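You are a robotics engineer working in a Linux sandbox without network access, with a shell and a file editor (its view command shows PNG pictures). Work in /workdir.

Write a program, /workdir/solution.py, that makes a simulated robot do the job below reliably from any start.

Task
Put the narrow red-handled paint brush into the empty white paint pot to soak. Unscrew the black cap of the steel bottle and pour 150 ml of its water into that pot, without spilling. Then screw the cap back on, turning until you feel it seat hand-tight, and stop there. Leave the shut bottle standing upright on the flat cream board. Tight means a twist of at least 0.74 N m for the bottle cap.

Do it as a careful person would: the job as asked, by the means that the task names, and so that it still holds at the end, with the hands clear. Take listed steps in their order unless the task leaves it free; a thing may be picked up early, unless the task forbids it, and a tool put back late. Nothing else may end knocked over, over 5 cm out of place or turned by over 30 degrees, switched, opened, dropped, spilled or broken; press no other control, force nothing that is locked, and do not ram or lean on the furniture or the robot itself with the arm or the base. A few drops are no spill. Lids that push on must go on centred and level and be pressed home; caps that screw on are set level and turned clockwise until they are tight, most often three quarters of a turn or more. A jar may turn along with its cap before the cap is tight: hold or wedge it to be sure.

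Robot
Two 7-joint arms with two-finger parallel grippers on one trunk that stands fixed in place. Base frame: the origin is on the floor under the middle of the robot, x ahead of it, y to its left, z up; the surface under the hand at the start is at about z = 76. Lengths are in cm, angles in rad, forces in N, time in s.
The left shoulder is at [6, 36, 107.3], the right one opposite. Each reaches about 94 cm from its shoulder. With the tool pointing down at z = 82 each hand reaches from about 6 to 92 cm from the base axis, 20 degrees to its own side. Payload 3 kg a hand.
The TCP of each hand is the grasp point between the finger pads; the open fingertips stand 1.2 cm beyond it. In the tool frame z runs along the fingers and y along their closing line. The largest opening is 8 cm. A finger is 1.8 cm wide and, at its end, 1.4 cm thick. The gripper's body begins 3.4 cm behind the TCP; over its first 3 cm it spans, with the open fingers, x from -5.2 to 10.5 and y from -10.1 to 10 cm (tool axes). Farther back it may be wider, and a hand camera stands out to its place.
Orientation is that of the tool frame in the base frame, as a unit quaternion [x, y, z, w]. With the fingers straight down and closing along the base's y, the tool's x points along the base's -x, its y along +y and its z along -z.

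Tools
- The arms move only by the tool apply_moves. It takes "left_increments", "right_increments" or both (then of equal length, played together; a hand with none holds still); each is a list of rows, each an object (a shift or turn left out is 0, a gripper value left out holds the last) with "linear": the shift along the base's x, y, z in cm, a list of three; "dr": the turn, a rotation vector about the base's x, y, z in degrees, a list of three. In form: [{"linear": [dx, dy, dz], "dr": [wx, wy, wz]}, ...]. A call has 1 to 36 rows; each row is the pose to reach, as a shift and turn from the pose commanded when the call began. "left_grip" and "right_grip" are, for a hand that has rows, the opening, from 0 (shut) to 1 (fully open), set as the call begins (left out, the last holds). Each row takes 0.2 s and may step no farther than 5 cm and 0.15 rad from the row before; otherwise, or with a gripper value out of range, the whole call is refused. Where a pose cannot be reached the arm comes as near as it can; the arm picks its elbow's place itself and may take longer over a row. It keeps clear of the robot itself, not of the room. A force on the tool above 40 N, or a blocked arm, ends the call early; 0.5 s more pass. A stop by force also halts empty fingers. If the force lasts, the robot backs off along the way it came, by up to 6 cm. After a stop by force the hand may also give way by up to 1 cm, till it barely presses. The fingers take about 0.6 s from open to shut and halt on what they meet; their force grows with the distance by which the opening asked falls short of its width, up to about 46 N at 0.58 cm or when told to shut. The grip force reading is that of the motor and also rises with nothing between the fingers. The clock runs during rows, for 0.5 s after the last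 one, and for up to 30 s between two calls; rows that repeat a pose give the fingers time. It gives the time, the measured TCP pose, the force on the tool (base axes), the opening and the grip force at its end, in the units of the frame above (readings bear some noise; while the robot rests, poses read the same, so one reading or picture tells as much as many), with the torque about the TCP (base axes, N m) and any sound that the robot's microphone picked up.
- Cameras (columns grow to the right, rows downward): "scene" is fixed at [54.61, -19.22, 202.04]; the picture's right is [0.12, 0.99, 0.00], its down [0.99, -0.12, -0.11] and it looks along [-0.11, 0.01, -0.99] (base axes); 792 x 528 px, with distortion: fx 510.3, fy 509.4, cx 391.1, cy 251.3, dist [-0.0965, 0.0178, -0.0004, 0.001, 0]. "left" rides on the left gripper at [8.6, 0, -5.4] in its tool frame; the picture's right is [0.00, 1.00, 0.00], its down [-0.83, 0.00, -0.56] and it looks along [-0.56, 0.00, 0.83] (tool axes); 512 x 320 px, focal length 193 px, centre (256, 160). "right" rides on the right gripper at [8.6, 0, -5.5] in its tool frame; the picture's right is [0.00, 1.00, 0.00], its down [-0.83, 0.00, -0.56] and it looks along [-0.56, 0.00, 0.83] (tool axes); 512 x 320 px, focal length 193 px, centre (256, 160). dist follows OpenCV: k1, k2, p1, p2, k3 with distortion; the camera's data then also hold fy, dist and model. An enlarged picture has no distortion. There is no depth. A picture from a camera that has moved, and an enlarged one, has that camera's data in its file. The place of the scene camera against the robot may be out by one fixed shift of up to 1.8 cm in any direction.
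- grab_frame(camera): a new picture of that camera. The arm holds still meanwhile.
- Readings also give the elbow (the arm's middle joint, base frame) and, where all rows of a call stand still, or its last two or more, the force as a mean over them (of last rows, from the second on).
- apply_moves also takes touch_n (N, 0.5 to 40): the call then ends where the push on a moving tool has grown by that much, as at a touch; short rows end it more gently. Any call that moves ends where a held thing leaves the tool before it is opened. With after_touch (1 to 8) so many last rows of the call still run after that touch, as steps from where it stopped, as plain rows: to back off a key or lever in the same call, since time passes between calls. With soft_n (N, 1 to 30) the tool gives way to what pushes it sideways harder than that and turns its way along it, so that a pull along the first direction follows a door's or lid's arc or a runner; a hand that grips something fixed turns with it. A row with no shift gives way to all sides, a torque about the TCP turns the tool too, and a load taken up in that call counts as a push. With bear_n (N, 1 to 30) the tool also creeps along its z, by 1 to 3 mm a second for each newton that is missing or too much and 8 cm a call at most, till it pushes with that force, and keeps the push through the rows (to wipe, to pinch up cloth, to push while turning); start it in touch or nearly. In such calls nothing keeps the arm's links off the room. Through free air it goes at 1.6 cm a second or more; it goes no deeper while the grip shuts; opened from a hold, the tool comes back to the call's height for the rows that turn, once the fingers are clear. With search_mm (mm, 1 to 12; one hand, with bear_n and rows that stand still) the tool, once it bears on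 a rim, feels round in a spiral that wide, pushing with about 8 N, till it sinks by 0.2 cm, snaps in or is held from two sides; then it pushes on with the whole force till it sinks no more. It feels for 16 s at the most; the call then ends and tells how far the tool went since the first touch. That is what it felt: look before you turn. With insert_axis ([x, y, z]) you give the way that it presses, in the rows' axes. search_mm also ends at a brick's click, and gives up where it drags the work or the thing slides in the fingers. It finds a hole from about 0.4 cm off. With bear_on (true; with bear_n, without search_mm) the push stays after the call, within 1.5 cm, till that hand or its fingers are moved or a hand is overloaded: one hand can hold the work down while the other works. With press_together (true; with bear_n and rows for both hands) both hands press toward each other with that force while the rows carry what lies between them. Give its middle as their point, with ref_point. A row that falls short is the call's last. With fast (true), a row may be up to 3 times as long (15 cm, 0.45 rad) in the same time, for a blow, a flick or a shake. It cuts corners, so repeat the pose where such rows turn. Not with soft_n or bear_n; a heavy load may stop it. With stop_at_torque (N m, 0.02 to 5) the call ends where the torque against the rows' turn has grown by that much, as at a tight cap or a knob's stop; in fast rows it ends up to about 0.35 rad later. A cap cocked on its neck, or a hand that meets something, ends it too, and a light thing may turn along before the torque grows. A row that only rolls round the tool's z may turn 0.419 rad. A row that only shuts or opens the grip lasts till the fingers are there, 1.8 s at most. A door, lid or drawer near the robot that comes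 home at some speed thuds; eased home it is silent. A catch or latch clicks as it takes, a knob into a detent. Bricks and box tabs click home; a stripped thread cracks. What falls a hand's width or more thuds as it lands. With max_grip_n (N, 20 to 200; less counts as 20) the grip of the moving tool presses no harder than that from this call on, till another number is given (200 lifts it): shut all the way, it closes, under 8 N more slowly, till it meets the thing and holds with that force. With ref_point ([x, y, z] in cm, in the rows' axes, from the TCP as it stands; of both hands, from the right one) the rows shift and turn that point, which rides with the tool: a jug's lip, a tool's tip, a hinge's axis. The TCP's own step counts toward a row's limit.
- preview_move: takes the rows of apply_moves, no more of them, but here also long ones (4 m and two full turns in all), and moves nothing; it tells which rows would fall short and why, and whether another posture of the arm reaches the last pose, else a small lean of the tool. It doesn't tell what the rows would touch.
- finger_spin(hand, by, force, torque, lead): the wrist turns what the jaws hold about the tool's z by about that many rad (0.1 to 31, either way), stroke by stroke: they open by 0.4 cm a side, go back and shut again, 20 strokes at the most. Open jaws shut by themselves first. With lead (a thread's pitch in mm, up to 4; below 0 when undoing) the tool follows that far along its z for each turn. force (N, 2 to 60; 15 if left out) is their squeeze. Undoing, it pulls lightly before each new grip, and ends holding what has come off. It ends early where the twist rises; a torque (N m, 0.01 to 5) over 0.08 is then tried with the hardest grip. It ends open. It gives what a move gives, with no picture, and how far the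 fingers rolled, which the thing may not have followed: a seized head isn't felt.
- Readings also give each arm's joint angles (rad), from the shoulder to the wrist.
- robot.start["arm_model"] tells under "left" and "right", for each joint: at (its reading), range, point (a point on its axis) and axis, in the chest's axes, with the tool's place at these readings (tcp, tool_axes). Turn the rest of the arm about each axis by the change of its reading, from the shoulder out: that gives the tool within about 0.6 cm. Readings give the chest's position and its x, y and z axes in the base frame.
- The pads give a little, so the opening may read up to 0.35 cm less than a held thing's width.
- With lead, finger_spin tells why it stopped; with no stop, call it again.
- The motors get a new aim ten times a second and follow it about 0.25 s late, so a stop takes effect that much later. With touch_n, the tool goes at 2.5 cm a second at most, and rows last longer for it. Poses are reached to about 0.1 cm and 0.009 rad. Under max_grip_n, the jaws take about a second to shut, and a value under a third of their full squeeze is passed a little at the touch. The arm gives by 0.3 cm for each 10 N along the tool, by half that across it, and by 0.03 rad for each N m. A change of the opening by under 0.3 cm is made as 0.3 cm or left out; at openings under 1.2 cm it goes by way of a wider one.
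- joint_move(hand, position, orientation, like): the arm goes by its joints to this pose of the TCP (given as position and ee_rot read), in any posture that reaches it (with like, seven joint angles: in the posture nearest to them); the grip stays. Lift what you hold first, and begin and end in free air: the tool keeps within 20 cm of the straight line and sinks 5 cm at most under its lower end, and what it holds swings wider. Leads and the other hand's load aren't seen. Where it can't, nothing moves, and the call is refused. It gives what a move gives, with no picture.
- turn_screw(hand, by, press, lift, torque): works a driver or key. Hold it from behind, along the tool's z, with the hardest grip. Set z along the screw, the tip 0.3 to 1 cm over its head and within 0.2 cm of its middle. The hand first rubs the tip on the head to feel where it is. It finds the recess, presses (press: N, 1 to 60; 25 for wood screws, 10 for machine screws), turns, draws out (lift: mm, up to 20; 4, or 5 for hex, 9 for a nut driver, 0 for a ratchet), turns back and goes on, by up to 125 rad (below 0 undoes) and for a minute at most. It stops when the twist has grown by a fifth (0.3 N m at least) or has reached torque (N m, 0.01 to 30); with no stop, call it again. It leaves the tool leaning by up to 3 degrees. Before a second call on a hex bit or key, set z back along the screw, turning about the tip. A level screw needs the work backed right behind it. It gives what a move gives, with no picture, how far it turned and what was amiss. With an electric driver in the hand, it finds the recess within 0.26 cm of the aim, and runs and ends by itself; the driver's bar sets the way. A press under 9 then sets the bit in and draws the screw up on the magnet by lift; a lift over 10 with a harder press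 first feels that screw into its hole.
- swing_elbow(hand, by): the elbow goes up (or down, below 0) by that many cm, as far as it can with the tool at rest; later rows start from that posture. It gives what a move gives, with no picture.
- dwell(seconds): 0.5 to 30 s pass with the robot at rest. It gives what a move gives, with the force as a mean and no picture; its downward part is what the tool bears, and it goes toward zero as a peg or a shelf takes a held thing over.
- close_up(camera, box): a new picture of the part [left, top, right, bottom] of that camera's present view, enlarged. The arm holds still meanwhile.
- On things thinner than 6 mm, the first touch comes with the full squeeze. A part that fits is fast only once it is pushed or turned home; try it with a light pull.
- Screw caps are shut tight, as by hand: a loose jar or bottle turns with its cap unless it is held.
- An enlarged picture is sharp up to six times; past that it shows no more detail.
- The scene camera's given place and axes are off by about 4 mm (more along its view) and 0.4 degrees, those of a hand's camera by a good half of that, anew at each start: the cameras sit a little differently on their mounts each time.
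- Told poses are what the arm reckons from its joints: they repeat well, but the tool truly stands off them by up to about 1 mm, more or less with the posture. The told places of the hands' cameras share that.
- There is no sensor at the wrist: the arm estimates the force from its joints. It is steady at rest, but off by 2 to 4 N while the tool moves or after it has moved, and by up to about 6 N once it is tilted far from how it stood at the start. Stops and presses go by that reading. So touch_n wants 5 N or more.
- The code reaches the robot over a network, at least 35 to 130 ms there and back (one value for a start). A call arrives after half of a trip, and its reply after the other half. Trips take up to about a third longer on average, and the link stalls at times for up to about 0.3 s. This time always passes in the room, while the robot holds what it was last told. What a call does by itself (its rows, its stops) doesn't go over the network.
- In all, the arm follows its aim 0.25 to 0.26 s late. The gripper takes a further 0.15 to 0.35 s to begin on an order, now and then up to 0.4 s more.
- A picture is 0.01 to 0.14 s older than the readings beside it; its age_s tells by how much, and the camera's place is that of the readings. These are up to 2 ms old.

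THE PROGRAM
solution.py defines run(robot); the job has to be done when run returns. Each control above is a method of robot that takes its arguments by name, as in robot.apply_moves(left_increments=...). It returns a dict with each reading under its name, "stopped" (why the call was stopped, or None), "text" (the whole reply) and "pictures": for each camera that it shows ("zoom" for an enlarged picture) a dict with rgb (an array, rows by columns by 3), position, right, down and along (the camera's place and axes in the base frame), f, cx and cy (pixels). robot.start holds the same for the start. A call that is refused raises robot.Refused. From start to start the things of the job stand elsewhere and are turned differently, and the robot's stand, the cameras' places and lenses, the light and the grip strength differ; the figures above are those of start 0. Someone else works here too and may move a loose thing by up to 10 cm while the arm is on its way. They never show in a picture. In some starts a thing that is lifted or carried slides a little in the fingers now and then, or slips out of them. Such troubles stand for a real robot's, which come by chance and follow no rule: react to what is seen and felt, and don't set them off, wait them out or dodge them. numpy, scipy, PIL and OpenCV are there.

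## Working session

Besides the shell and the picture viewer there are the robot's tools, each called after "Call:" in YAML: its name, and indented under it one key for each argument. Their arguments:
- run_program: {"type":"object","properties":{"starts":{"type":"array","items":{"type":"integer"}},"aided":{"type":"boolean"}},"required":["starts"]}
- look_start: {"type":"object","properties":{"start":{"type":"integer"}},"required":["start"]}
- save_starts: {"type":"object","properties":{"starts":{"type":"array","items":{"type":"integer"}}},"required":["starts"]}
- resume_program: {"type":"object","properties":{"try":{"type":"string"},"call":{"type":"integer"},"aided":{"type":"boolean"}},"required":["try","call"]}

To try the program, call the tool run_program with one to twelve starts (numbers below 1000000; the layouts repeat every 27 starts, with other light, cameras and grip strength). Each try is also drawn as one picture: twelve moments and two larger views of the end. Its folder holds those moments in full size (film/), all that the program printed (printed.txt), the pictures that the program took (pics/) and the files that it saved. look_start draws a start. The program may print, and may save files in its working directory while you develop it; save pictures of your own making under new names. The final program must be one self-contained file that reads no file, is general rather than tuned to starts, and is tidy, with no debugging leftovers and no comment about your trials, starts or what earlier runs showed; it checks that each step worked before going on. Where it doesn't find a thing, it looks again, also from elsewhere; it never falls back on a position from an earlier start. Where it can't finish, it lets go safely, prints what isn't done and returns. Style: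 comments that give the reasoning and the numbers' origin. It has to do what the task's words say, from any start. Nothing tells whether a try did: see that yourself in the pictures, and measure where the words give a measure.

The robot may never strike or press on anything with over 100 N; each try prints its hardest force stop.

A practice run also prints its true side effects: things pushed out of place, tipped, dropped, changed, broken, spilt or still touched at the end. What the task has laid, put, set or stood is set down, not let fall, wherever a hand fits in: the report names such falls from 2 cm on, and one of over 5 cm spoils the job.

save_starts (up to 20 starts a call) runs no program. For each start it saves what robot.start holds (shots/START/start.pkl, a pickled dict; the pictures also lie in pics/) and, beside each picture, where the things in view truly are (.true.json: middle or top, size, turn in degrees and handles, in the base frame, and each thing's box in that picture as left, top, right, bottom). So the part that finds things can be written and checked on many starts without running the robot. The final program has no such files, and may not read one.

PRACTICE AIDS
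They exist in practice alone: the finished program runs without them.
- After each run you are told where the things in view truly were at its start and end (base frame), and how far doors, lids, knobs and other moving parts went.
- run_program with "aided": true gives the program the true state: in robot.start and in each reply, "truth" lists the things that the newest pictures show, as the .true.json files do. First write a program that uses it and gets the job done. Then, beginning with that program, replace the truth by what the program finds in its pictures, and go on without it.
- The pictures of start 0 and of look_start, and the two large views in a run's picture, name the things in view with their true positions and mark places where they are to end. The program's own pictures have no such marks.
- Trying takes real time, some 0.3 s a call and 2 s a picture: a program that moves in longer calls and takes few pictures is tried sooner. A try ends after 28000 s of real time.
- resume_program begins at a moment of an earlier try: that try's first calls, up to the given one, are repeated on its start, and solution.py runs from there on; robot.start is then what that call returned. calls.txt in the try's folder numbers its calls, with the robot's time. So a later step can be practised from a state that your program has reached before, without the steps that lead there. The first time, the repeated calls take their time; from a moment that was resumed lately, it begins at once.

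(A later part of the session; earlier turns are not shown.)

```bash
cd /workdir; cat src/60_plan.py src/70_job.py src/72_brush.py
```

```text
# ---------------------------------------------------------------------------------- planning

class World:
    """What is known of the table: the job's things as simple solids, the rest as a height map."""

    def __init__(self, shoulders):
        self.columns = [(shoulder, 9, shoulder[2]) for shoulder in shoulders]       # the arms' feet
        self.columns += [(np.array([-12.0, 0, 0]), 8, 250)]                         # the mast
        self.poses = {}                    # (x, y, bearing) of the things that stand on the table
        self.handle = None                 # tip and end of the brush in the pot, from the pot's foot
        self.set_heights(np.full((len(GRID[0]), len(GRID[1])), CAP_TOP))

    def foot(self, thing):
        return on_table(self.poses[thing])

    def set_heights(self, heights):
        solid = GRID[2] - TABLE <= heights[..., None]
        self.room = (ndimage.distance_transform_edt(~solid) * CELL).astype(np.float32)

    def distance(self, points, skip=()):
        """From each point to the nearest thing that is not named in skip."""
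        cells = (points - [axis[0] for axis in GRID]) / CELL
        room = ndimage.map_coordinates(self.room, np.moveaxis(cells, -1, 0), order=1, mode="nearest")
        for column, radius, top in self.columns:
            room = np.minimum(room, cylinder_distance(points, column, radius, top))
        for thing, radius, height in (("pot", POT_RIM, POT_HEIGHT), ("bottle", 3.5, CAP_TOP)):
            if thing in self.poses and thing not in skip:
                room = np.minimum(room, cylinder_distance(points, self.foot(thing), radius, TABLE + height))
        if self.handle is not None:
            room = np.minimum(room, segment_distance(points - self.foot("pot"), *self.handle) - 1.3)
        return room

    def free_spots(self, radius, skip):
        """Places with so much bare cloth all round them. They lie no nearer to the table's front
        than the pot, the board or the bottle does, as the cloth hangs over that edge."""
        nearest = min(self.poses[thing][0] for thing in ("pot", "board", "bottle"))
        spots = mesh(np.arange(nearest, 90, 4), np.arange(-40, 41, 4), [TABLE])
        over = spots[:, None] + np.vstack([circle(8) * radius / 2, circle(16) * radius]) + 3 * UP
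        on_board = np.abs((spots - self.foot("board")) @ turn(UP, self.poses["board"][2]))[:, :2]
        return spots[(self.distance(over, skip).min(1) > 2.5) & (on_board > BOARD_HALF + radius).any(1)]


class Planner:
    """Plays motions of one hand through on the models, many alternatives at a time.

    A path is a list of poses joined by straight legs. Each gets a penalty: infinite where it is
    out of reach or hits something, else growing as joint stops and obstacles come near."""

    def __init__(self, hand, world, skip=(), hull=None, other=None, margin=1.0):
        self.hand, self.arm, self.world, self.skip, self.margin = hand, hand.arm, world, skip, margin
        self.hull = hand.hull() if hull is None else hull
        self.other = hand.other.bulk() if other is None else other

    def clearance(self, joints):
        arm = self.arm
        places, tools = arm.poses(joints)
        points = np.concatenate([places[:, None] + self.hull @ np.swapaxes(tools, 1, 2),
                                 arm.balls(joints)], 1)
        radii = np.append(np.zeros(len(self.hull)), arm.radii + 0.5)
        fore = np.append(np.ones(len(self.hull), bool), arm.links >= 5)
        free = np.append(np.ones(len(self.hull), bool), arm.links > 1)
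        room = self.world.distance(points[:, free], self.skip) - radii[free]
        own = points[:, len(self.hull):][:, arm.links == 1]
        body = norm(points[:, fore, None] - own[:, None]).min(2) - 7.5 - radii[fore]
        room = np.minimum(room.min(1), body.min(1))
        centres, sizes = self.other
        if len(sizes):
            squares = ((points ** 2).sum(2)[..., None] + (centres ** 2).sum(1) - 2 * points @ centres.T)
            gaps = np.sqrt(np.maximum(squares, 0)) - sizes - radii[:, None]
            # The robot's own guard wants more room between the arms' links than this job has
            # between the two grippers.
            gaps[:, len(self.hull):] -= 2.0
            room = np.minimum(room, gaps.min((1, 2)))
        return room

    def follow(self, starts, paths):
        """Joints at the end of each path, and its penalty, when begun from the joints given."""
        joints = np.array(np.broadcast_to(starts, (len(paths), 7)))
        places = np.array([[p for p, _ in path] for path in paths])
        tools = np.array([[r for _, r in path] for path in paths])
        slack, room = np.full(len(paths), 9.0), np.full(len(paths), 99.0)
        place, tool = self.arm.poses(joints)
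        for leg in range(places.shape[1]):
            live = np.flatnonzero((slack > 0.05) & (room > self.margin))
            if not len(live):
                break
            shift, spin = places[:, leg] - place, np.zeros((len(paths), 3))
            spin[live] = turn_between(tool[live], tools[live, leg])
            count = int(np.ceil(max(norm(shift[live]).max() / 4, norm(spin).max() / 0.22, 1e-6)))
            for t in np.arange(1, count + 1) / count:
                turned = Rotation.from_rotvec(t * spin[live]).as_matrix() @ tool[live]
                joints[live], error = self.arm.solve((place + t * shift)[live], turned, joints[live], 3)
                near = np.where(error < 0.01, self.arm.slack(joints[live]), 0)
                slack[live] = np.minimum(slack[live], near)
                room[live] = np.minimum(room[live], self.clearance(joints[live]))
                live = live[(slack[live] > 0.05) & (room[live] > self.margin)]
                if not len(live):
                    break
            place, tool = places[:, leg], tools[:, leg]
        penalty = 4 * np.maximum(0.35 - slack, 0) + 0.4 * np.maximum(self.margin + 2.5 - room, 0)
        return joints, np.where((slack > 0.05) & (room > self.margin), penalty, np.inf)

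    def enter(self, paths, costs=0.0, seeds=16, most=40):
        """Ways to go along the paths from any posture, the best first, as tuples of
        (cost, index of the path, joints at its start, joints at its end)."""
        arm, random = self.arm, np.random.default_rng(0)
        index = np.repeat(np.arange(len(paths)), seeds)
        places = np.array([path[0][0] for path in paths])[index]
        tools = np.array([path[0][1] for path in paths])[index]
        # Guesses with the elbow up and the arm turned toward the place, and the present posture.
        joints = random.uniform([-0.5, -0.3, -0.7, 1.4, -2.2, 0.4, -3.2],
                                [0.5, 0.8, 0.7, 2.5, 2.2, 1.9, 1.7], (len(index), 7))
        joints[:, 0] -= arm.side * bearing(places - arm.shoulder) + 0.8 * joints[:, 2]
        joints[::seeds] = self.hand.joints
        near = norm(places - arm.shoulder) < 96
        if not near.any():
            return []
        joints, error = arm.solve(places[near], tools[near], joints[near], 18)
        good = (error < 0.01) & (arm.slack(joints) > 0.05)
        index, joints = index[near][good], joints[good]
        _, distinct = np.unique(np.column_stack([index, np.round(joints / 0.5)]), axis=0,
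                                return_index=True)
        index, joints = index[distinct], joints[distinct]
        if not len(index):
            return []
        ends, penalty = self.follow(joints, [paths[i] for i in index])
        # Twisted upper arms sweep wide, and long ways through joint space take time.
        penalty += (np.broadcast_to(costs, len(paths))[index] + 0.25 * joints[:, 2] ** 2
                    + 0.06 * norm(joints - self.hand.joints))
        order = [k for k in np.argsort(penalty)[:most] if np.isfinite(penalty[k])]
        return [(penalty[k], index[k], joints[k], ends[k]) for k in order]

    def route(self, goal, attempt):
        """Postures that lead to the goal on free straight legs through joint space, or None."""
        start, random = self.hand.joints, np.random.default_rng(attempt)
        ends = self.clearance(np.array([start, goal]))
        t = np.linspace(0, 1, 17)[1:-1]
        # Near its ends a way need not be freer than the ends themselves are.
        need = np.minimum(4.0, np.minimum(ends[0] - 0.3 + 8 * t, ends[1] - 0.3 + 8 * (1 - t)))

        def free(corners):
            lengths = np.cumsum([0, *norm(np.diff(corners, axis=0))])
            dense = np.linspace(0, 1, int(lengths[-1] / 0.1) + 3)[1:-1]
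            way = np.array([np.interp(dense * lengths[-1], lengths, c) for c in corners.T]).T
            return (self.clearance(way) > np.interp(dense, t, need)).all()

        if not attempt and free(np.array([start, goal])):
            return [goal]
        lift = np.array([0, -0.45, 0, -0.2, 0, 0.5, 0])          # raises the hand
        for spread in np.linspace(0.1, 1.0, 250):
            vias = start + np.outer([0.15, 0.85], goal - start) + random.uniform(0, 2 * spread) * lift
            vias += spread * (random.normal(0, 0.5, 7) + random.normal(0, 0.2, (2, 7)))
            vias = np.clip(vias, self.arm.low + 0.1, self.arm.high - 0.1)
            if free(np.vstack([start, vias, goal])):
                return [*vias, goal]
        return None

    def travel(self, goal):
        """Really go to a posture. Tells whether the arm got there."""
        for attempt in range(4):
            route = self.route(goal, attempt)
            if route is not None and all(self.hand.swing_to(posture) for posture in route):
                return True
        return False


# ------------------------------------------------------------------------ keeping an eye on it

# Lowest scores that count as found. Other things on the table fit these outlines less well.
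SURE = {"pot": 0.5, "bottle": 0.55, "board": 0.58, "brush": 0.68}


class Bench:
    """The two hands, the cameras and what they have found."""

    def __init__(self, robot):
        readings = dict(robot.start)
        self.left, self.right = self.hands = [Hand(robot, name, readings) for name in ("left", "right")]
        self.left.other, self.right.other = self.right, self.left
        self.world = World([hand.arm.shoulder for hand in self.hands])
        self.scene_cloth = None
        views = [self.scene(robot.start["pictures"]["scene"])]
        views += [hand.view(robot.start["pictures"][hand.name]) for hand in self.hands]
        tones = [view.cloth_tone() for view in views]
        views = [view.classify(tone) for view, tone in zip(views, tones) if tone is not None]
        self.edge = table_edges(views)[0] if views else 25.0

    def scene(self, picture=None):
        view = View(picture or self.left.call("grab_frame", camera="scene")["pictures"]["scene"])
        view.doubt = 1.5
        for hand in self.hands:
            view.hide_balls(*hand.bulk())
        return view if self.scene_cloth is None else view.classify(self.scene_cloth)

    def go(self, hand, poses, costs=0.0):
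        """Bring a hand to the best of these poses by a free way. Tells whether it got there."""
        planner = Planner(hand, self.world)
        ways = planner.enter([[pose] for pose in poses], costs)
        return any(planner.travel(joints) for _, _, joints, _ in ways[:3])

    def park(self, hand, variant=0):
        """High up on its own side, where its camera has the table in view. From over the front
        edge, tall things show against the cloth and not against the pale floor."""
        ahead, aside = [(4, 32), (22, 14), (12, 52)][variant % 3]
        side = hand.arm.side
        poses = [camera_pose(np.array([min(self.edge + ahead, 58) + more, side * aside - 4, 134]),
                             np.array([self.edge + 36, side * aside * 0.7 - 4, TABLE]), 0.0)
                 for more in (0, 5, 10)]
        return self.go(hand, poses, [0, 1, 2])

    def survey(self, things):
        """Find things anywhere on the table and map the rest of it, with both hands empty."""
        for variant in range(3):
            views = []
            for hand in self.hands:
                self.park(hand, variant)
            for hand in self.hands:
                picture = hand.picture()
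                if hand.cloth is None:
                    error, score = camera_error(View(picture), *hand.pose)
                    hand.mount = error if score > 0.35 else hand.mount
                    hand.cloth = hand.view(picture).cloth_tone()
                views += [hand.view(picture)] if hand.cloth is not None else []
            view = self.scene()
            self.scene_cloth = view.cloth_tone() if self.scene_cloth is None else self.scene_cloth
            views += [view.classify(self.scene_cloth)] if self.scene_cloth is not None else []
            found = {thing: find(thing, views) for thing in things} if views else {}
            found = {thing: pose for thing, (pose, score) in found.items() if score > SURE[thing]}
            self.world.poses.update(found)
            things = [thing for thing in things if thing not in found]
            if views and (not variant or found):
                self.map_clutter(views)
            if not things:
                return
        raise GiveUp(f"cannot see the {' or the '.join(things)}")

    def map_clutter(self, views):
        poses = self.world.poses
        flat = {"board": mesh([-11, 11], [-15, 15], [0, 1.2]), "brush": mesh([-12, 12], [-2, 2], [0, 1.5])}
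        heights = clutter_heights(views, [laid(flat[thing], poses[thing]) for thing in flat if thing in poses])
        cells = mesh(GRID[0], GRID[1]).reshape(*heights.shape, 2)
        for thing, radius in (("pot", POT_RIM + 2.5), ("bottle", BOTTLE_RADIUS + 3.5)):
            if thing in poses:
                heights[norm(cells - poses[thing][:2]) < radius] = 0
        self.edge, back = table_edges(views)
        heights[GRID[0] < self.edge + 3] = 0
        heights[GRID[0] > max(back, self.edge + 65) + 3] = 99        # the wall behind the table
        self.world.set_heights(heights)

    def locate(self, thing, hand):
        """Look at a thing again, with this hand's camera and, if that won't do, with the others.
        Gives how far it is from where it was thought to be; infinite if it is not seen."""
        old, views = self.world.poses[thing], []
        for look in (hand.look, hand.other.look, self.scene):
            views.append(look())
            pose, score = find(thing, views, old)
            if score > SURE[thing]:
                self.world.poses[thing] = pose
                swung = 8 * abs(wrap(pose[2] - old[2])) if thing == "brush" else 0
                return norm((pose - old)[:2]) + swung
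        return np.inf

    def see_brush_in_pot(self):
        """Find the pot and, leaning in it, the brush. Tells whether the brush is there."""
        views = [self.left.look(), self.right.look(), self.scene()]
        pose, score = find("pot", views, self.world.poses["pot"])
        if score > SURE["pot"]:
            self.world.poses["pot"] = pose
        ends, score = find_leaning_brush(views, self.world.foot("pot"))
        if score > 0.55:
            self.world.handle = ends - self.world.foot("pot")
        return score > 0.55

    def check_pot(self, hand):
        """Tells whether the pot with the brush is still where it was."""
        if self.locate("pot", hand) < 1.5:
            return True
        self.see_brush_in_pot()
        return False


# --------------------------------------------------------------------------------- the brush

BRUSH = mesh(np.linspace(-BRUSH_HALF, BRUSH_HALF, 9), [-1.3, 1.3], [0.6])
# Grips as (place along the brush, lean of the tool toward the handle's end, camera's bearing).
# Only the last 5 cm of the handle stay outside the pot. The camera meets the table at 0.37 rad.
SOAK_GRIPS = [(-8.5, lean, camera) for lean in (0.3, 0.15, 0.0, -0.15) for camera in (0.0, np.pi)]
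SHIFT_GRIPS = [(place, lean, camera) for place in (-7.0, 0.0, 3.5) for lean in (-0.3, 0.0, 0.3)
               for camera in (0.0, np.pi)]


def grip_on_brush(grip):
    """The tool's pose in the brush's frame, with the fingertips 0.3 cm above the table."""
    place, lean, camera = grip
    return np.array([place, 0, 0.75 + 0.5 * abs(lean)]), turn([0, 1, 0], -lean) @ downward(camera)


def holding_brush(middle, axes, grip):
    place, tool = grip_on_brush(grip)
    return middle + axes @ place, axes @ tool


def pick_path(pose, grip):
    place, tool = holding_brush(on_table(pose, BRUSH_LEVEL), turn(UP, pose[2]), grip)
    return [(place + height * UP, tool) for height in (11, 5, 0)]


def soak_path(pot, side, grip):
    """Straight down, already leaning toward side as it will rest: at 52 degrees with its tip
    3.6 cm off the middle, the brush ends 0.4 cm from both the floor and the rim."""
    axes = turn(UP, side + np.pi) @ turn([0, 1, 0], np.radians(52))
    tip = pot - 3.6 * heading(side) + (POT_FLOOR + 0.6) * UP
    place, tool = holding_brush(tip - BRUSH_HALF * axes[:, 0], axes, grip)
    return [(place + offset, tool) for offset in (15 * UP, 2 * UP, 0, -7 * tool[:, 2] + 2 * UP)]


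def best_per_path(ways):
    best = {}
    for way in ways:
        best.setdefault(way[1], way)
    return best


class BrushWork:
    """Stands the brush in the pot, bristles down."""

    def __init__(self, bench):
        self.bench, self.world = bench, bench.world

    def planner(self, hand):
        return Planner(hand, self.world, hull=hand.hull(5.0, NOTHING), margin=0.5)

    def picks(self, hand, pose, grips):
        paths = [pick_path(pose, grip) for grip in grips]
        return best_per_path(self.planner(hand).enter(paths, most=500))

    def soaks(self, hand, grip):
        """The handle is best left pointing away from the right arm, which will bring the bottle."""
        pot, sides = self.world.foot("pot"), np.arange(12) * np.pi / 6
        costs = 0.5 * np.abs(wrap(sides - bearing(pot - self.bench.right.arm.shoulder)))
        ways = self.planner(hand).enter([soak_path(pot, side, grip) for side in sides], costs, seeds=8)
        return [(cost, sides[index], joints) for cost, index, joints, _ in ways]

    def plan(self, pose):
        """(hand, grip, posture to begin from) to take the brush as it lies right into the pot."""
        options = []
        for hand in self.bench.hands:
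            for index, (cost, _, joints, _) in self.picks(hand, pose, SOAK_GRIPS).items():
                grip = SOAK_GRIPS[index]
                options += [(cost + more, hand, grip, joints) for more, _, _ in self.soaks(hand, grip)[:1]]
        return min(options, key=lambda option: option[0])[1:] if options else None

    def pick(self, hand, grip, joints):
        """Look twice on the way down, since the brush may have been moved meanwhile."""
        if not Planner(hand, self.world).travel(joints):
            return False
        hand.grip(5.0)
        for stage in (1, 2):
            if self.bench.locate("brush", hand) > 2.5:
                hand.shift(6 * (stage - 1) * UP)
                return False
            path = pick_path(self.world.poses["brush"], grip)
            hand.glide((path[stage][0] + (stage - 1) * UP, path[stage][1]), step=2.0)
        hand.glide(path[2], step=0.3, touch_n=8.0)
        held = 1.0 < hand.grip(0.0) < 3.0
        if held:
            place, tool = grip_on_brush(grip)
            hand.load = (BRUSH - place) @ tool
            held = hand.glide(path[1], path[0], step=2.0) and hand.width > 1.0
        if not held:
            hand.release(5.0)
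            hand.glide(path[0])
        return held

    def put_in(self, hand, grip):
        for _ in range(4):
            way = next((way for way in self.soaks(hand, grip)[:3] if hand.width > 1.0
                        and Planner(hand, self.world).travel(way[2])), None)
            if way is None or hand.width < 1.0:
                return False
            if self.bench.locate("pot", hand) > 2.0:
                continue
            above, near, inside, away = soak_path(self.world.foot("pot"), way[1], grip)
            if hand.glide(above) and hand.glide(near, step=0.5, touch_n=6.0):
                hand.feel(inside[0] - near[0])
                hand.release(4.5)
                hand.glide(away, (away[0] + 8 * UP, away[1]), step=1.5)
                return True
            hand.glide(above)
        return False

    def lay_down(self, hand, grip, poses):
        """Lay the held brush at the first of these poses that it can be brought to."""
        for pose in poses:
            path = pick_path(pose, grip)
            ways = self.planner(hand).enter([path])
            if ways and Planner(hand, self.world).travel(ways[0][2]):
                hand.glide((path[2][0] + 2 * UP, path[2][1]), step=1.5)
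                hand.feel(-2 * UP)
                hand.release(5.0)
                hand.glide(path[0])
                self.world.poses["brush"] = pose
                return True
        return False

    def resting_poses(self, hand):
        """Free places for the brush, those first that lie at an easy reach."""
        spots = self.world.free_spots(6.0, ())
        spots = spots[np.argsort(np.abs(norm((spots - hand.arm.shoulder)[:, :2]) - 55))[:12]]
        poses = [spot * FLAT + angle * UP for spot in spots for angle in np.arange(8) * np.pi / 4]
        return [pose for pose in poses if self.world.distance(laid(BRUSH + 3 * UP, pose)).min() > 3]

    def bring_nearer(self):
        """The handle's end is out of reach: take the brush wherever it can be, and lay it better."""
        options = [(way[0], hand, SHIFT_GRIPS[index], way[2]) for hand in self.bench.hands
                   for index, way in self.picks(hand, self.world.poses["brush"], SHIFT_GRIPS).items()]
        if not options:
            raise GiveUp("the brush is out of reach")
        _, hand, grip, joints = min(options, key=lambda option: option[0])
        if self.pick(hand, grip, joints):
            good = (pose for pose in self.resting_poses(hand)
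                    if self.picks(hand, pose, [grip]) and self.plan(pose))
            self.lay_down(hand, grip, good)

    def run(self):
        for _ in range(8):
            plan = self.plan(self.world.poses["brush"])
            if plan is None:
                self.bring_nearer()
            elif self.pick(*plan):
                hand, grip, _ = plan
                if not self.put_in(hand, grip) and hand.width > 1.0:
                    self.lay_down(hand, grip, self.resting_poses(hand))
            for hand in self.bench.hands:
                if len(hand.load) and hand.width > 1.0:
                    raise GiveUp("no place for the brush can be reached")
                hand.release()
                self.bench.park(hand)
            if self.bench.see_brush_in_pot():
                del self.world.poses["brush"]
                return
            self.bench.survey(["brush", "pot", "bottle"])
        raise GiveUp("the brush does not stay in the pot")
```

```bash
cd /workdir; cat src/74_moves.py src/76_gauge.py src/78_bottle.py
```

```text
# ------------------------------------------------------------------- ways of moving the bottle

# The bottle is held from the side near its centre of mass, with the camera on top. The TCP stays
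# 0.35 cm short of its axis, which leaves 0.5 cm between the bottle and the palm.
GRIP_HEIGHT, SHORT = 9.0, 0.35
BEARINGS = np.arange(18) * np.pi / 9


def side_grip(foot, angle):
    return foot + GRIP_HEIGHT * UP - SHORT * heading(angle), sideways(angle)


def held_bottle(profile):
    """Points on the held bottle in the tool frame. Its lowest 1.5 cm are left out, as these
    are meant to touch."""
    heights = np.linspace(1.5, profile[0][-1], 13)
    place, tool = side_grip(np.zeros(3), 0.0)
    return (lathe(zip(np.interp(heights, *profile), heights), 8) - place) @ tool


OPEN_BOTTLE = held_bottle(([SHOULDER, NECK_FOOT, MOUTH], [BOTTLE_RADIUS, NECK_RADIUS, NECK_RADIUS]))
SHUT_BOTTLE = held_bottle(([CAP_BAND, CAP_TOP], [BOTTLE_RADIUS, 1.0]))
HELD_CAP = (CAP[::4] - CAP_GRIP * UP) @ downward(0.0)


def approach_path(foot, angle):
    place, tool = side_grip(foot, angle)
    return [(place - back * tool[:, 2] + up * UP, tool) for back, up in ((13, 4), (7, 0), (0, 0))]


def carry_path(start, goal, height):
    """Up, over and down with the bottle upright and its foot at that height. The pose halfway
    settles which way round the hand turns."""
    top = (TABLE + GRIP_HEIGHT + height) * UP
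    halfway = turn(turn_between(start[1], goal[1]), 0.5) @ start[1]
    return [(start[0] * FLAT + top, start[1]), ((start[0] + goal[0]) / 2 * FLAT + top, halfway),
            (goal[0] * FLAT + top, goal[1]), goal]


CARRY_HEIGHTS = (4.0, 11.0, 20.0)        # over the board, the hand over the pot, over everything


def cap_path(foot, angle):
    """Down onto the cap, a little clockwise (for the last of the tightening) and half a turn back."""
    place = foot + CAP_GRIP * UP
    turned = [(place, downward(angle + share * np.pi)) for share in (0, -0.1, 0.5, 1)]
    return [(place + 9 * UP, downward(angle))] + turned


def tipped_bottle(lip, toward, hand_side, tilt):
    """The tool pose that has the bottle tipped toward a bearing, with its lip at a place."""
    axis = np.cos(tilt) * UP + np.sin(tilt) * heading(toward)
    down = np.cos(tilt) * heading(toward) - np.sin(tilt) * UP
    tool = frame(heading(toward + hand_side * np.pi / 2), axis)
    return lip - NECK_RADIUS * down - (MOUTH - GRIP_HEIGHT) * axis - SHORT * tool[:, 2], tool


def lip_height(back, tilt):
    """The least height of the lip at which bottle and gripper stay 2 cm off the pot, 4 off the table."""
    for height in np.arange(POT_HEIGHT + 2, 45, 0.25):
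        place, tool = tipped_bottle(np.array([-back, 0, height]), 0.0, 1, tilt)
        points = place + np.vstack([GRIPPER, OPEN_BOTTLE]) @ tool.T
        if cylinder_distance(points, np.zeros(3), POT_RIM, POT_HEIGHT).min() > 2 and points[:, 2].min() > 4:
            return height


# The lip's way. Even a full bottle holds its water up to 50 degrees. While the lip is high it
# stays short of the pot's middle, as the stream curves forward. Near level the whole neck is over
# the pot, so that what runs back along it drips in too.
TILTS = np.radians([0, 25, 50, 60, 70, 80, 90, 106])
LIP_BACK = [17.0, 10.0, 3.0, 2.5, 1.5, -0.5, -0.5, -0.5]
LIP_HEIGHT = [lip_height(back, tilt) for back, tilt in zip(LIP_BACK, TILTS)]


def pour_pose(pot, toward, hand_side, tilt):
    lip = pot - np.interp(tilt, TILTS, LIP_BACK) * heading(toward) + np.interp(tilt, TILTS, LIP_HEIGHT) * UP
    return tipped_bottle(lip, toward, hand_side, tilt)


def watch_point(pot, side, reach):
    """From 26 degrees off the pot's axis the foot of half its wall shows over the near rim."""
    return pot + reach * (0.44 * heading(side) + 0.9 * UP)


def watch_pose(pot, side, roll, reach):
    """The camera is aimed so that the pot shows above the held cap, in the upper part of the picture."""
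    eye = watch_point(pot, side, reach)
    along = unit(pot + 5 * UP - eye)
    down = unit(np.cross(along, np.cross(heading(side + roll) - 0.3 * UP, along)))
    return camera_pose(eye, eye + along + 0.25 * down, side + roll)


# ------------------------------------------------------------------------ measuring the water

WANTED = 150.0            # ml
POT_TAPER = 0.09          # by which the pot's inner radius grows with height


def capacity(tilt):
    """What the bottle can hold at a tilt, in ml: its inside below the lip, in cubes of 2.5 mm."""
    points = mesh(*[np.arange(-3.125, 3.2, 0.25)] * 2, np.arange(0.4, MOUTH, 0.25))
    radius = np.interp(points[:, 2], [SHOULDER, NECK_FOOT], [BOTTLE_RADIUS, NECK_RADIUS]) - 0.2
    points = points[norm(points[:, :2]) < radius] - [BORE, 0, MOUTH]
    return (points[:, 2] * np.cos(tilt) < points[:, 0] * np.sin(tilt)).sum() * 0.25 ** 3


def pot_volume(level):
    top = POT_FLOOR_RADIUS + POT_TAPER * level
    return np.pi / 3 * level * (POT_FLOOR_RADIUS ** 2 + POT_FLOOR_RADIUS * top + top ** 2)


def far_wall(pot, eye, levels, count):
    """Points on the pot's wall opposite a camera. Below level 0 they run on over the floor."""
    ways = heading(bearing(pot - eye) + np.linspace(-1.1, 1.1, count))
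    levels = np.asarray(levels)[:, None, None]
    radii = POT_FLOOR_RADIUS + levels * np.where(levels > 0, POT_TAPER, 0.7)
    return pot + radii * ways + (POT_FLOOR + np.maximum(levels, 0)) * UP


def unhidden(points, eye, centres, radii):
    """Which points a camera sees past these balls."""
    rays = unit(points - eye)
    along = rays @ (centres - eye).T
    return (norm(centres - eye) ** 2 - along ** 2 > radii ** 2).all(-1)


def brush_balls(world):
    tip, end = world.handle + world.foot("pot")
    return np.linspace(tip, end, 20), np.full(20, 1.6)


class Gauge:
    """Reads the water in the pot with a camera that stands still.

    The far wall is unrolled into a strip, level against bearing. Water is lighter and bluer than
    the shaded wall, so the strip drops at the water line, where that of the empty pot does not."""

    STEP = 0.02
    LEVELS = np.arange(-1.0, 4.0, STEP)

    def __init__(self, hand, world):
        view = hand.zoom(world.foot("pot") + 8 * UP, 10.0)
        self.hand, (self.foot, self.score) = hand, refine_pot(view, world.foot("pot"))
        self.points = far_wall(self.foot, view.eye, self.LEVELS, 180)
        in_sight = unhidden(far_wall(self.foot, view.eye, [0.0, 2.0], 30), view.eye, *brush_balls(world))
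        self.in_sight = in_sight.all(0)
        self.empty = self.strip()

    def strip(self):
        view = self.hand.zoom(self.points[0].mean(0), 6.0)
        colours = np.log(view.sample(view.rgb, self.points) + 4)
        tones = colours.mean(2) + colours[..., 2] - colours[..., 0]
        tones = np.nan_to_num(tones.reshape(len(self.LEVELS), 30, 6).mean(2)[:, self.in_sight])
        return tones - np.median(tones[self.LEVELS > 3.0])             # the exposure varies

    def read(self):
        """The volume in ml; 0 while the floor is still mostly dry."""
        strip = self.strip()
        change = strip - self.empty
        if np.median(change[(self.LEVELS > -0.5) & (self.LEVELS < 0)]) < 0.2:
            return 0.0
        drops = -ndimage.gaussian_filter1d([strip, change], 4, axis=1, order=1, mode="nearest").max(0)
        # Waves bend the line by up to 4 mm. Its rough level is settled first, by all bearings.
        votes = ndimage.maximum_filter1d(np.clip(drops, 0, 0.04), 10, axis=0).mean(1)
        rough = self.LEVELS[ndimage.gaussian_filter1d(votes, 6).argmax()]
        near = np.abs(self.LEVELS - rough) < 0.4
        levels = np.sort(self.LEVELS[near][drops[near].argmax(0)])
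        quarter = len(levels) // 4
        return pot_volume(max(levels[quarter:len(levels) - quarter].mean(), 0.0))


# -------------------------------------------------------------------------------- the bottle

class Bottle:
    """Holds and carries the bottle. The holder has it from the side, the turner works its cap.
    While the cap is worked the bottle stands on the table, which keeps it upright."""

    def __init__(self, bench):
        self.bench, self.world = bench, bench.world
        self.holder = self.turner = None
        self.stand = None                  # the holder's pose with the bottle on the table
        self.lifted = False

    # ---- planning

    def grips(self, hand, foot, most):
        """Ways to take the bottle from the side, as (cost, bearing, first and last joints)."""
        planner = Planner(hand, self.world, skip=["bottle"], hull=hand.hull(8.0, NOTHING))
        ways = planner.enter([approach_path(foot, angle) for angle in BEARINGS], seeds=12, most=most)
        return [(cost, BEARINGS[index], first, last) for cost, index, first, last in ways]

    def carrier(self, hand, load, other=None):
        return Planner(hand, self.world, skip=["bottle"], hull=hand.hull(6.5, load), other=other)

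    def turns(self, hand, foot, angles, holder_bulk, costs=0.0):
        planner = Planner(hand, self.world, skip=["bottle"], hull=hand.hull(8.0, NOTHING), other=holder_bulk)
        ways = planner.enter([cap_path(foot, angle) for angle in angles], costs, seeds=10)
        return [(cost, angles[index], first, last) for cost, index, first, last in ways]

    def pours(self, hand, joints, other):
        """Ways to pour, from the bottle held in this posture, as (cost, toward, hand side, path)."""
        pot, start = self.world.foot("pot"), [part[0] for part in hand.arm.poses(joints[None])]
        options = [(toward, side, height) for toward in BEARINGS for side in (-1, 1) for height in CARRY_HEIGHTS
                   if abs(wrap(toward + side * np.pi / 2 - bearing(start[1][:, 2]))) < 2.4]
        paths = [carry_path(start, pour_pose(pot, toward, side, 0.0), height)
                 + [pour_pose(pot, toward, side, tilt) for tilt in TILTS[1:]] for toward, side, height in options]
        _, costs = self.carrier(hand, OPEN_BOTTLE, other).follow(joints, paths)
        costs += [0.02 * height + 0.15 * norm(turn_between(start[1], path[3][1]))
                  for (_, _, height), path in zip(options, paths)]
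        return [(costs[k], *options[k][:2], paths[k]) for k in np.argsort(costs) if np.isfinite(costs[k])]

    def watches(self, hand, joints, toward, path):
        """Postures from which the turner sees into the pot and is clear of the holder's whole way."""
        postures = [joints]
        for pose in path:
            postures.append(hand.arm.solve(pose[0][None], pose[1][None], postures[-1][None], 8)[0][0])
        planner = Planner(hand.other, self.world, skip=["bottle"], hull=hand.other.hull(5.0, HELD_CAP),
                          other=hand.bulk(np.array(postures[1:]), OPEN_BOTTLE[::3]), margin=2.5)
        pot, poses, costs = self.world.foot("pot"), [], []
        in_the_way = [np.concatenate(parts) for parts in
                      zip(hand.bulk(np.array(postures[-3:]), OPEN_BOTTLE), brush_balls(self.world))]
        for side, reach in mesh(toward + np.linspace(-2.1, 2.1, 13), [34, 42]):
            eye = watch_point(pot, side, reach)
            seen = unhidden(far_wall(pot, eye, [0.0, 2.0], 20), eye, *in_the_way).all(0).mean()
            for roll in (0, np.pi / 2, np.pi, -np.pi / 2) if seen > 0.4 else ():
                poses.append(watch_pose(pot, side, roll, reach))
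                # The cap is better not held right over the pot, in case it should slip.
                costs.append(3 * (1 - seen) + 0.04 * (reach - 34) + 0.1 * max(12 - norm((poses[-1][0] - pot)[:2]), 0))
        return planner.enter([[pose] for pose in poses], costs, seeds=4) if poses else []

    def plan_pour(self, hand, joints, other):
        for cost, toward, side, path in self.pours(hand, joints, other)[:4]:
            watches = self.watches(hand, joints, toward, path)
            if watches:
                return cost + watches[0][0], toward, side, path, [way[2] for way in watches[:3]]
        return None

    def plan_hold(self, foot):
        """(holder, bearing, posture to begin from) of a grip that serves the cap and the pour."""
        for hand in (self.bench.right, self.bench.left):
            if not self.turns(hand.other, foot, BEARINGS[::3], (NOTHING, [])):
                continue
            options = []
            for cost, angle, first, last in self.grips(hand, foot, 14):
                turns = self.turns(hand.other, foot, BEARINGS[::3], hand.bulk(last, NOTHING))
                pour = turns and self.plan_pour(hand, last, (NOTHING, []))
                if pour:
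                    options.append((cost + turns[0][0] + pour[0], hand, angle, first))
                if len(options) >= 5:
                    break
            if options:
                return min(options, key=lambda option: option[0])[1:]
        return None

    def plan_carry(self, hand, joints, foot, load, angles=None):
        """(cost, path) to stand the held bottle at a place and draw the open hand back, or None."""
        start = [part[0] for part in hand.arm.poses(joints[None])]
        ahead = bearing(start[1][:, 2])
        angles = ahead + np.linspace(-2.8, 2.8, 17) if angles is None else angles
        options = [(angle, height) for angle in angles for height in CARRY_HEIGHTS]
        paths = [carry_path(start, side_grip(foot + UP, angle), height) for angle, height in options]
        ends, costs = self.carrier(hand, load).follow(joints, paths)
        good = np.flatnonzero(np.isfinite(costs))
        if not len(good):
            return None
        backs = [approach_path(foot, options[k][0])[::-1] for k in good]
        costs = costs[good] + self.carrier(hand, NOTHING).follow(ends[good], backs)[1]
        costs += [0.02 * options[k][1] + 0.15 * abs(wrap(options[k][0] - ahead)) for k in good]
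        return (costs.min(), paths[good[costs.argmin()]]) if np.isfinite(costs.min()) else None

    # ---- holding and carrying

    def take(self, hand, angle, joints):
        """Look twice on the way in, since the bottle may have been moved meanwhile."""
        hand.release()
        if not Planner(hand, self.world).travel(joints):
            return False
        back = hand.aim
        for stage in (1, 2):
            if self.bench.locate("bottle", hand) > 2.5:
                hand.glide(back)
                return False
            pose = approach_path(self.world.foot("bottle"), angle)[stage]
            arrived = hand.glide(pose, step=2.0) if stage == 1 else hand.glide(pose, step=0.4, touch_n=6.0)
        if arrived and abs(hand.grip(0.0) - 2 * BOTTLE_RADIUS) < 0.5:
            hand.load = SHUT_BOTTLE
            self.holder, self.turner, self.stand = hand, hand.other, hand.aim
            self.lifted = False
            del self.world.poses["bottle"]
            return True
        hand.release()
        hand.glide(back)
        return False

    def is_held(self):
        return self.holder is not None and abs(self.holder.width - 2 * BOTTLE_RADIUS) < 0.5

    def held_foot(self):
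        place, tool = self.holder.pose
        return place + SHORT * tool[:, 2] - GRIP_HEIGHT * tool[:, 0]

    def carry(self, path):
        self.lifted = True
        return self.holder.glide(*path, step=2.5, swing=0.1) and self.is_held()

    def lower(self, pose):
        """Feel for the surface that is meant to be 1 cm under this pose. The search begins higher,
        as the bottle may have slid down in the fingers."""
        if self.carry([(pose[0] + 2 * UP, pose[1])]):
            self.lifted = not self.holder.feel(-4.5 * UP)
        return self.is_held() and not self.lifted

    def let_go(self):
        hand, foot = self.holder, self.held_foot()
        self.world.poses["bottle"], self.holder = foot * FLAT, None
        hand.release()
        hand.glide(*approach_path(foot + 0.2 * UP, bearing(hand.aim[1][:, 2]))[1::-1], step=1.5)

    def take_for(self, feet):
        """Take the bottle in such a way that it can be carried to one of these places."""
        grips = [(hand, grip) for hand in self.bench.hands
                 for grip in self.grips(hand, self.world.foot("bottle"), 10)]
        for foot in feet:
            plans = [self.plan_carry(hand, last, foot, SHUT_BOTTLE) for hand, (*_, last) in grips]
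            options = [(cost + plan[0], hand, angle, first)
                       for (hand, (cost, angle, first, _)), plan in zip(grips, plans) if plan]
            if options:
                return self.take(*min(options, key=lambda option: option[0])[1:])
        raise GiveUp("the bottle cannot be carried to its place")

    def way_to(self, feet):
        """The path that brings the held bottle to the first of these places that it can reach."""
        plans = (self.plan_carry(self.holder, self.holder.joints, foot, self.holder.load) for foot in feet)
        return next((plan[1] for plan in plans if plan), None)

    def find_again(self):
        for hand in self.bench.hands:
            self.bench.park(hand)
        if np.isinf(self.bench.locate("bottle", self.bench.right)):
            self.bench.survey(["bottle"])

    def hold(self):
        """Take hold of the bottle, after bringing it to where both hands can work if need be."""
        for _ in range(6):
            self.find_again()
            self.bench.check_pot(self.bench.left)
            foot = self.world.foot("bottle")
            plan = self.plan_hold(foot)
            if plan and self.take(*plan):
                return
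            if not plan:
                spots = self.world.free_spots(9.0, ["bottle"])
                reach = np.array([norm((spots - hand.arm.shoulder)[:, :2]) for hand in self.bench.hands])
                spots = spots[np.argsort(np.abs(reach - 58).max(0) + 0.1 * norm(spots - foot))][:30:3]
                spot = next((spot for spot in spots if self.plan_hold(spot)), None)
                if spot is None:
                    raise GiveUp("there is no place where both hands can work on the bottle")
                if self.take_for([spot]):
                    path = self.way_to([spot])
                    if path and self.carry(path[:-1]):
                        self.lower(path[-1])
                    self.put_back_if_lifted()
                    self.let_go()
        raise GiveUp("cannot take hold of the bottle")

    def put_back(self):
        """Stand the bottle where it stood, and grip it afresh, as it may have slid in the fingers."""
        hand, (place, tool) = self.holder, self.stand
        foot, angles = on_table(place + SHORT * tool[:, 2]), [bearing(tool[:, 2])]
        plan = self.plan_carry(hand, hand.joints, foot, hand.load, angles)
        if plan is None and self.bench.park(self.turner):
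            plan = self.plan_carry(hand, hand.joints, foot, hand.load, angles)
        if not (plan and self.carry(plan[1][:-1]) and self.lower(plan[1][-1])):
            raise GiveUp("the bottle cannot be stood on the table again")
        LOG('down', hand.pose[0] - self.stand[0])
        hand.grip(2 * BOTTLE_RADIUS + 0.8)
        hand.glide(self.stand, step=0.8)
        hand.grip(0.0)

    def put_back_if_lifted(self):
        if self.is_held() and self.lifted:
            self.put_back()

    def board_spots(self):
        """The board's middle, then places that still leave 2.5 cm of board all round the bottle."""
        return laid(mesh([0, -4, 4], [0, -8, 8], [BOARD_TOP]), self.world.poses["board"])

    def stands_on_board(self):
        """Steel hardly shows against the cream board, so it is the black cap that is looked for."""
        bench, pose = self.bench, self.world.poses["bottle"]
        bench.locate("board", self.turner)
        views = [bench.left.look(), bench.right.look(), bench.scene()]
        scores = [fit_body(view, view.dark, CAP + BOARD_TOP * UP, pose, 1.2 + view.doubt)[1] for view in views]
        off = (on_table(pose) - self.world.foot("board")) @ turn(UP, self.world.poses["board"][2])
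        LOG('on board', np.array(scores), off)
        return max(scores) > 0.4 and (np.abs(off[:2]) < BOARD_HALF - BOTTLE_RADIUS).all()

    def put_away(self):
        """The board is looked at again from right over it, where the arm no longer hides it."""
        self.bench.park(self.turner)
        self.bench.locate("board", self.turner)
        for _ in range(6):
            if self.holder is None:
                self.find_again()
                if not self.take_for(self.board_spots()):
                    continue
            path = self.way_to(self.board_spots())
            if path and self.carry(path[:-1]):
                if 2.0 < self.bench.locate("board", self.turner) < np.inf:
                    continue
                self.lower(path[-1])
            self.put_back_if_lifted()
            self.let_go()
            for hand in self.bench.hands:
                self.bench.park(hand)
            if self.stands_on_board():
                return
        raise GiveUp("the bottle does not get onto the board")
```

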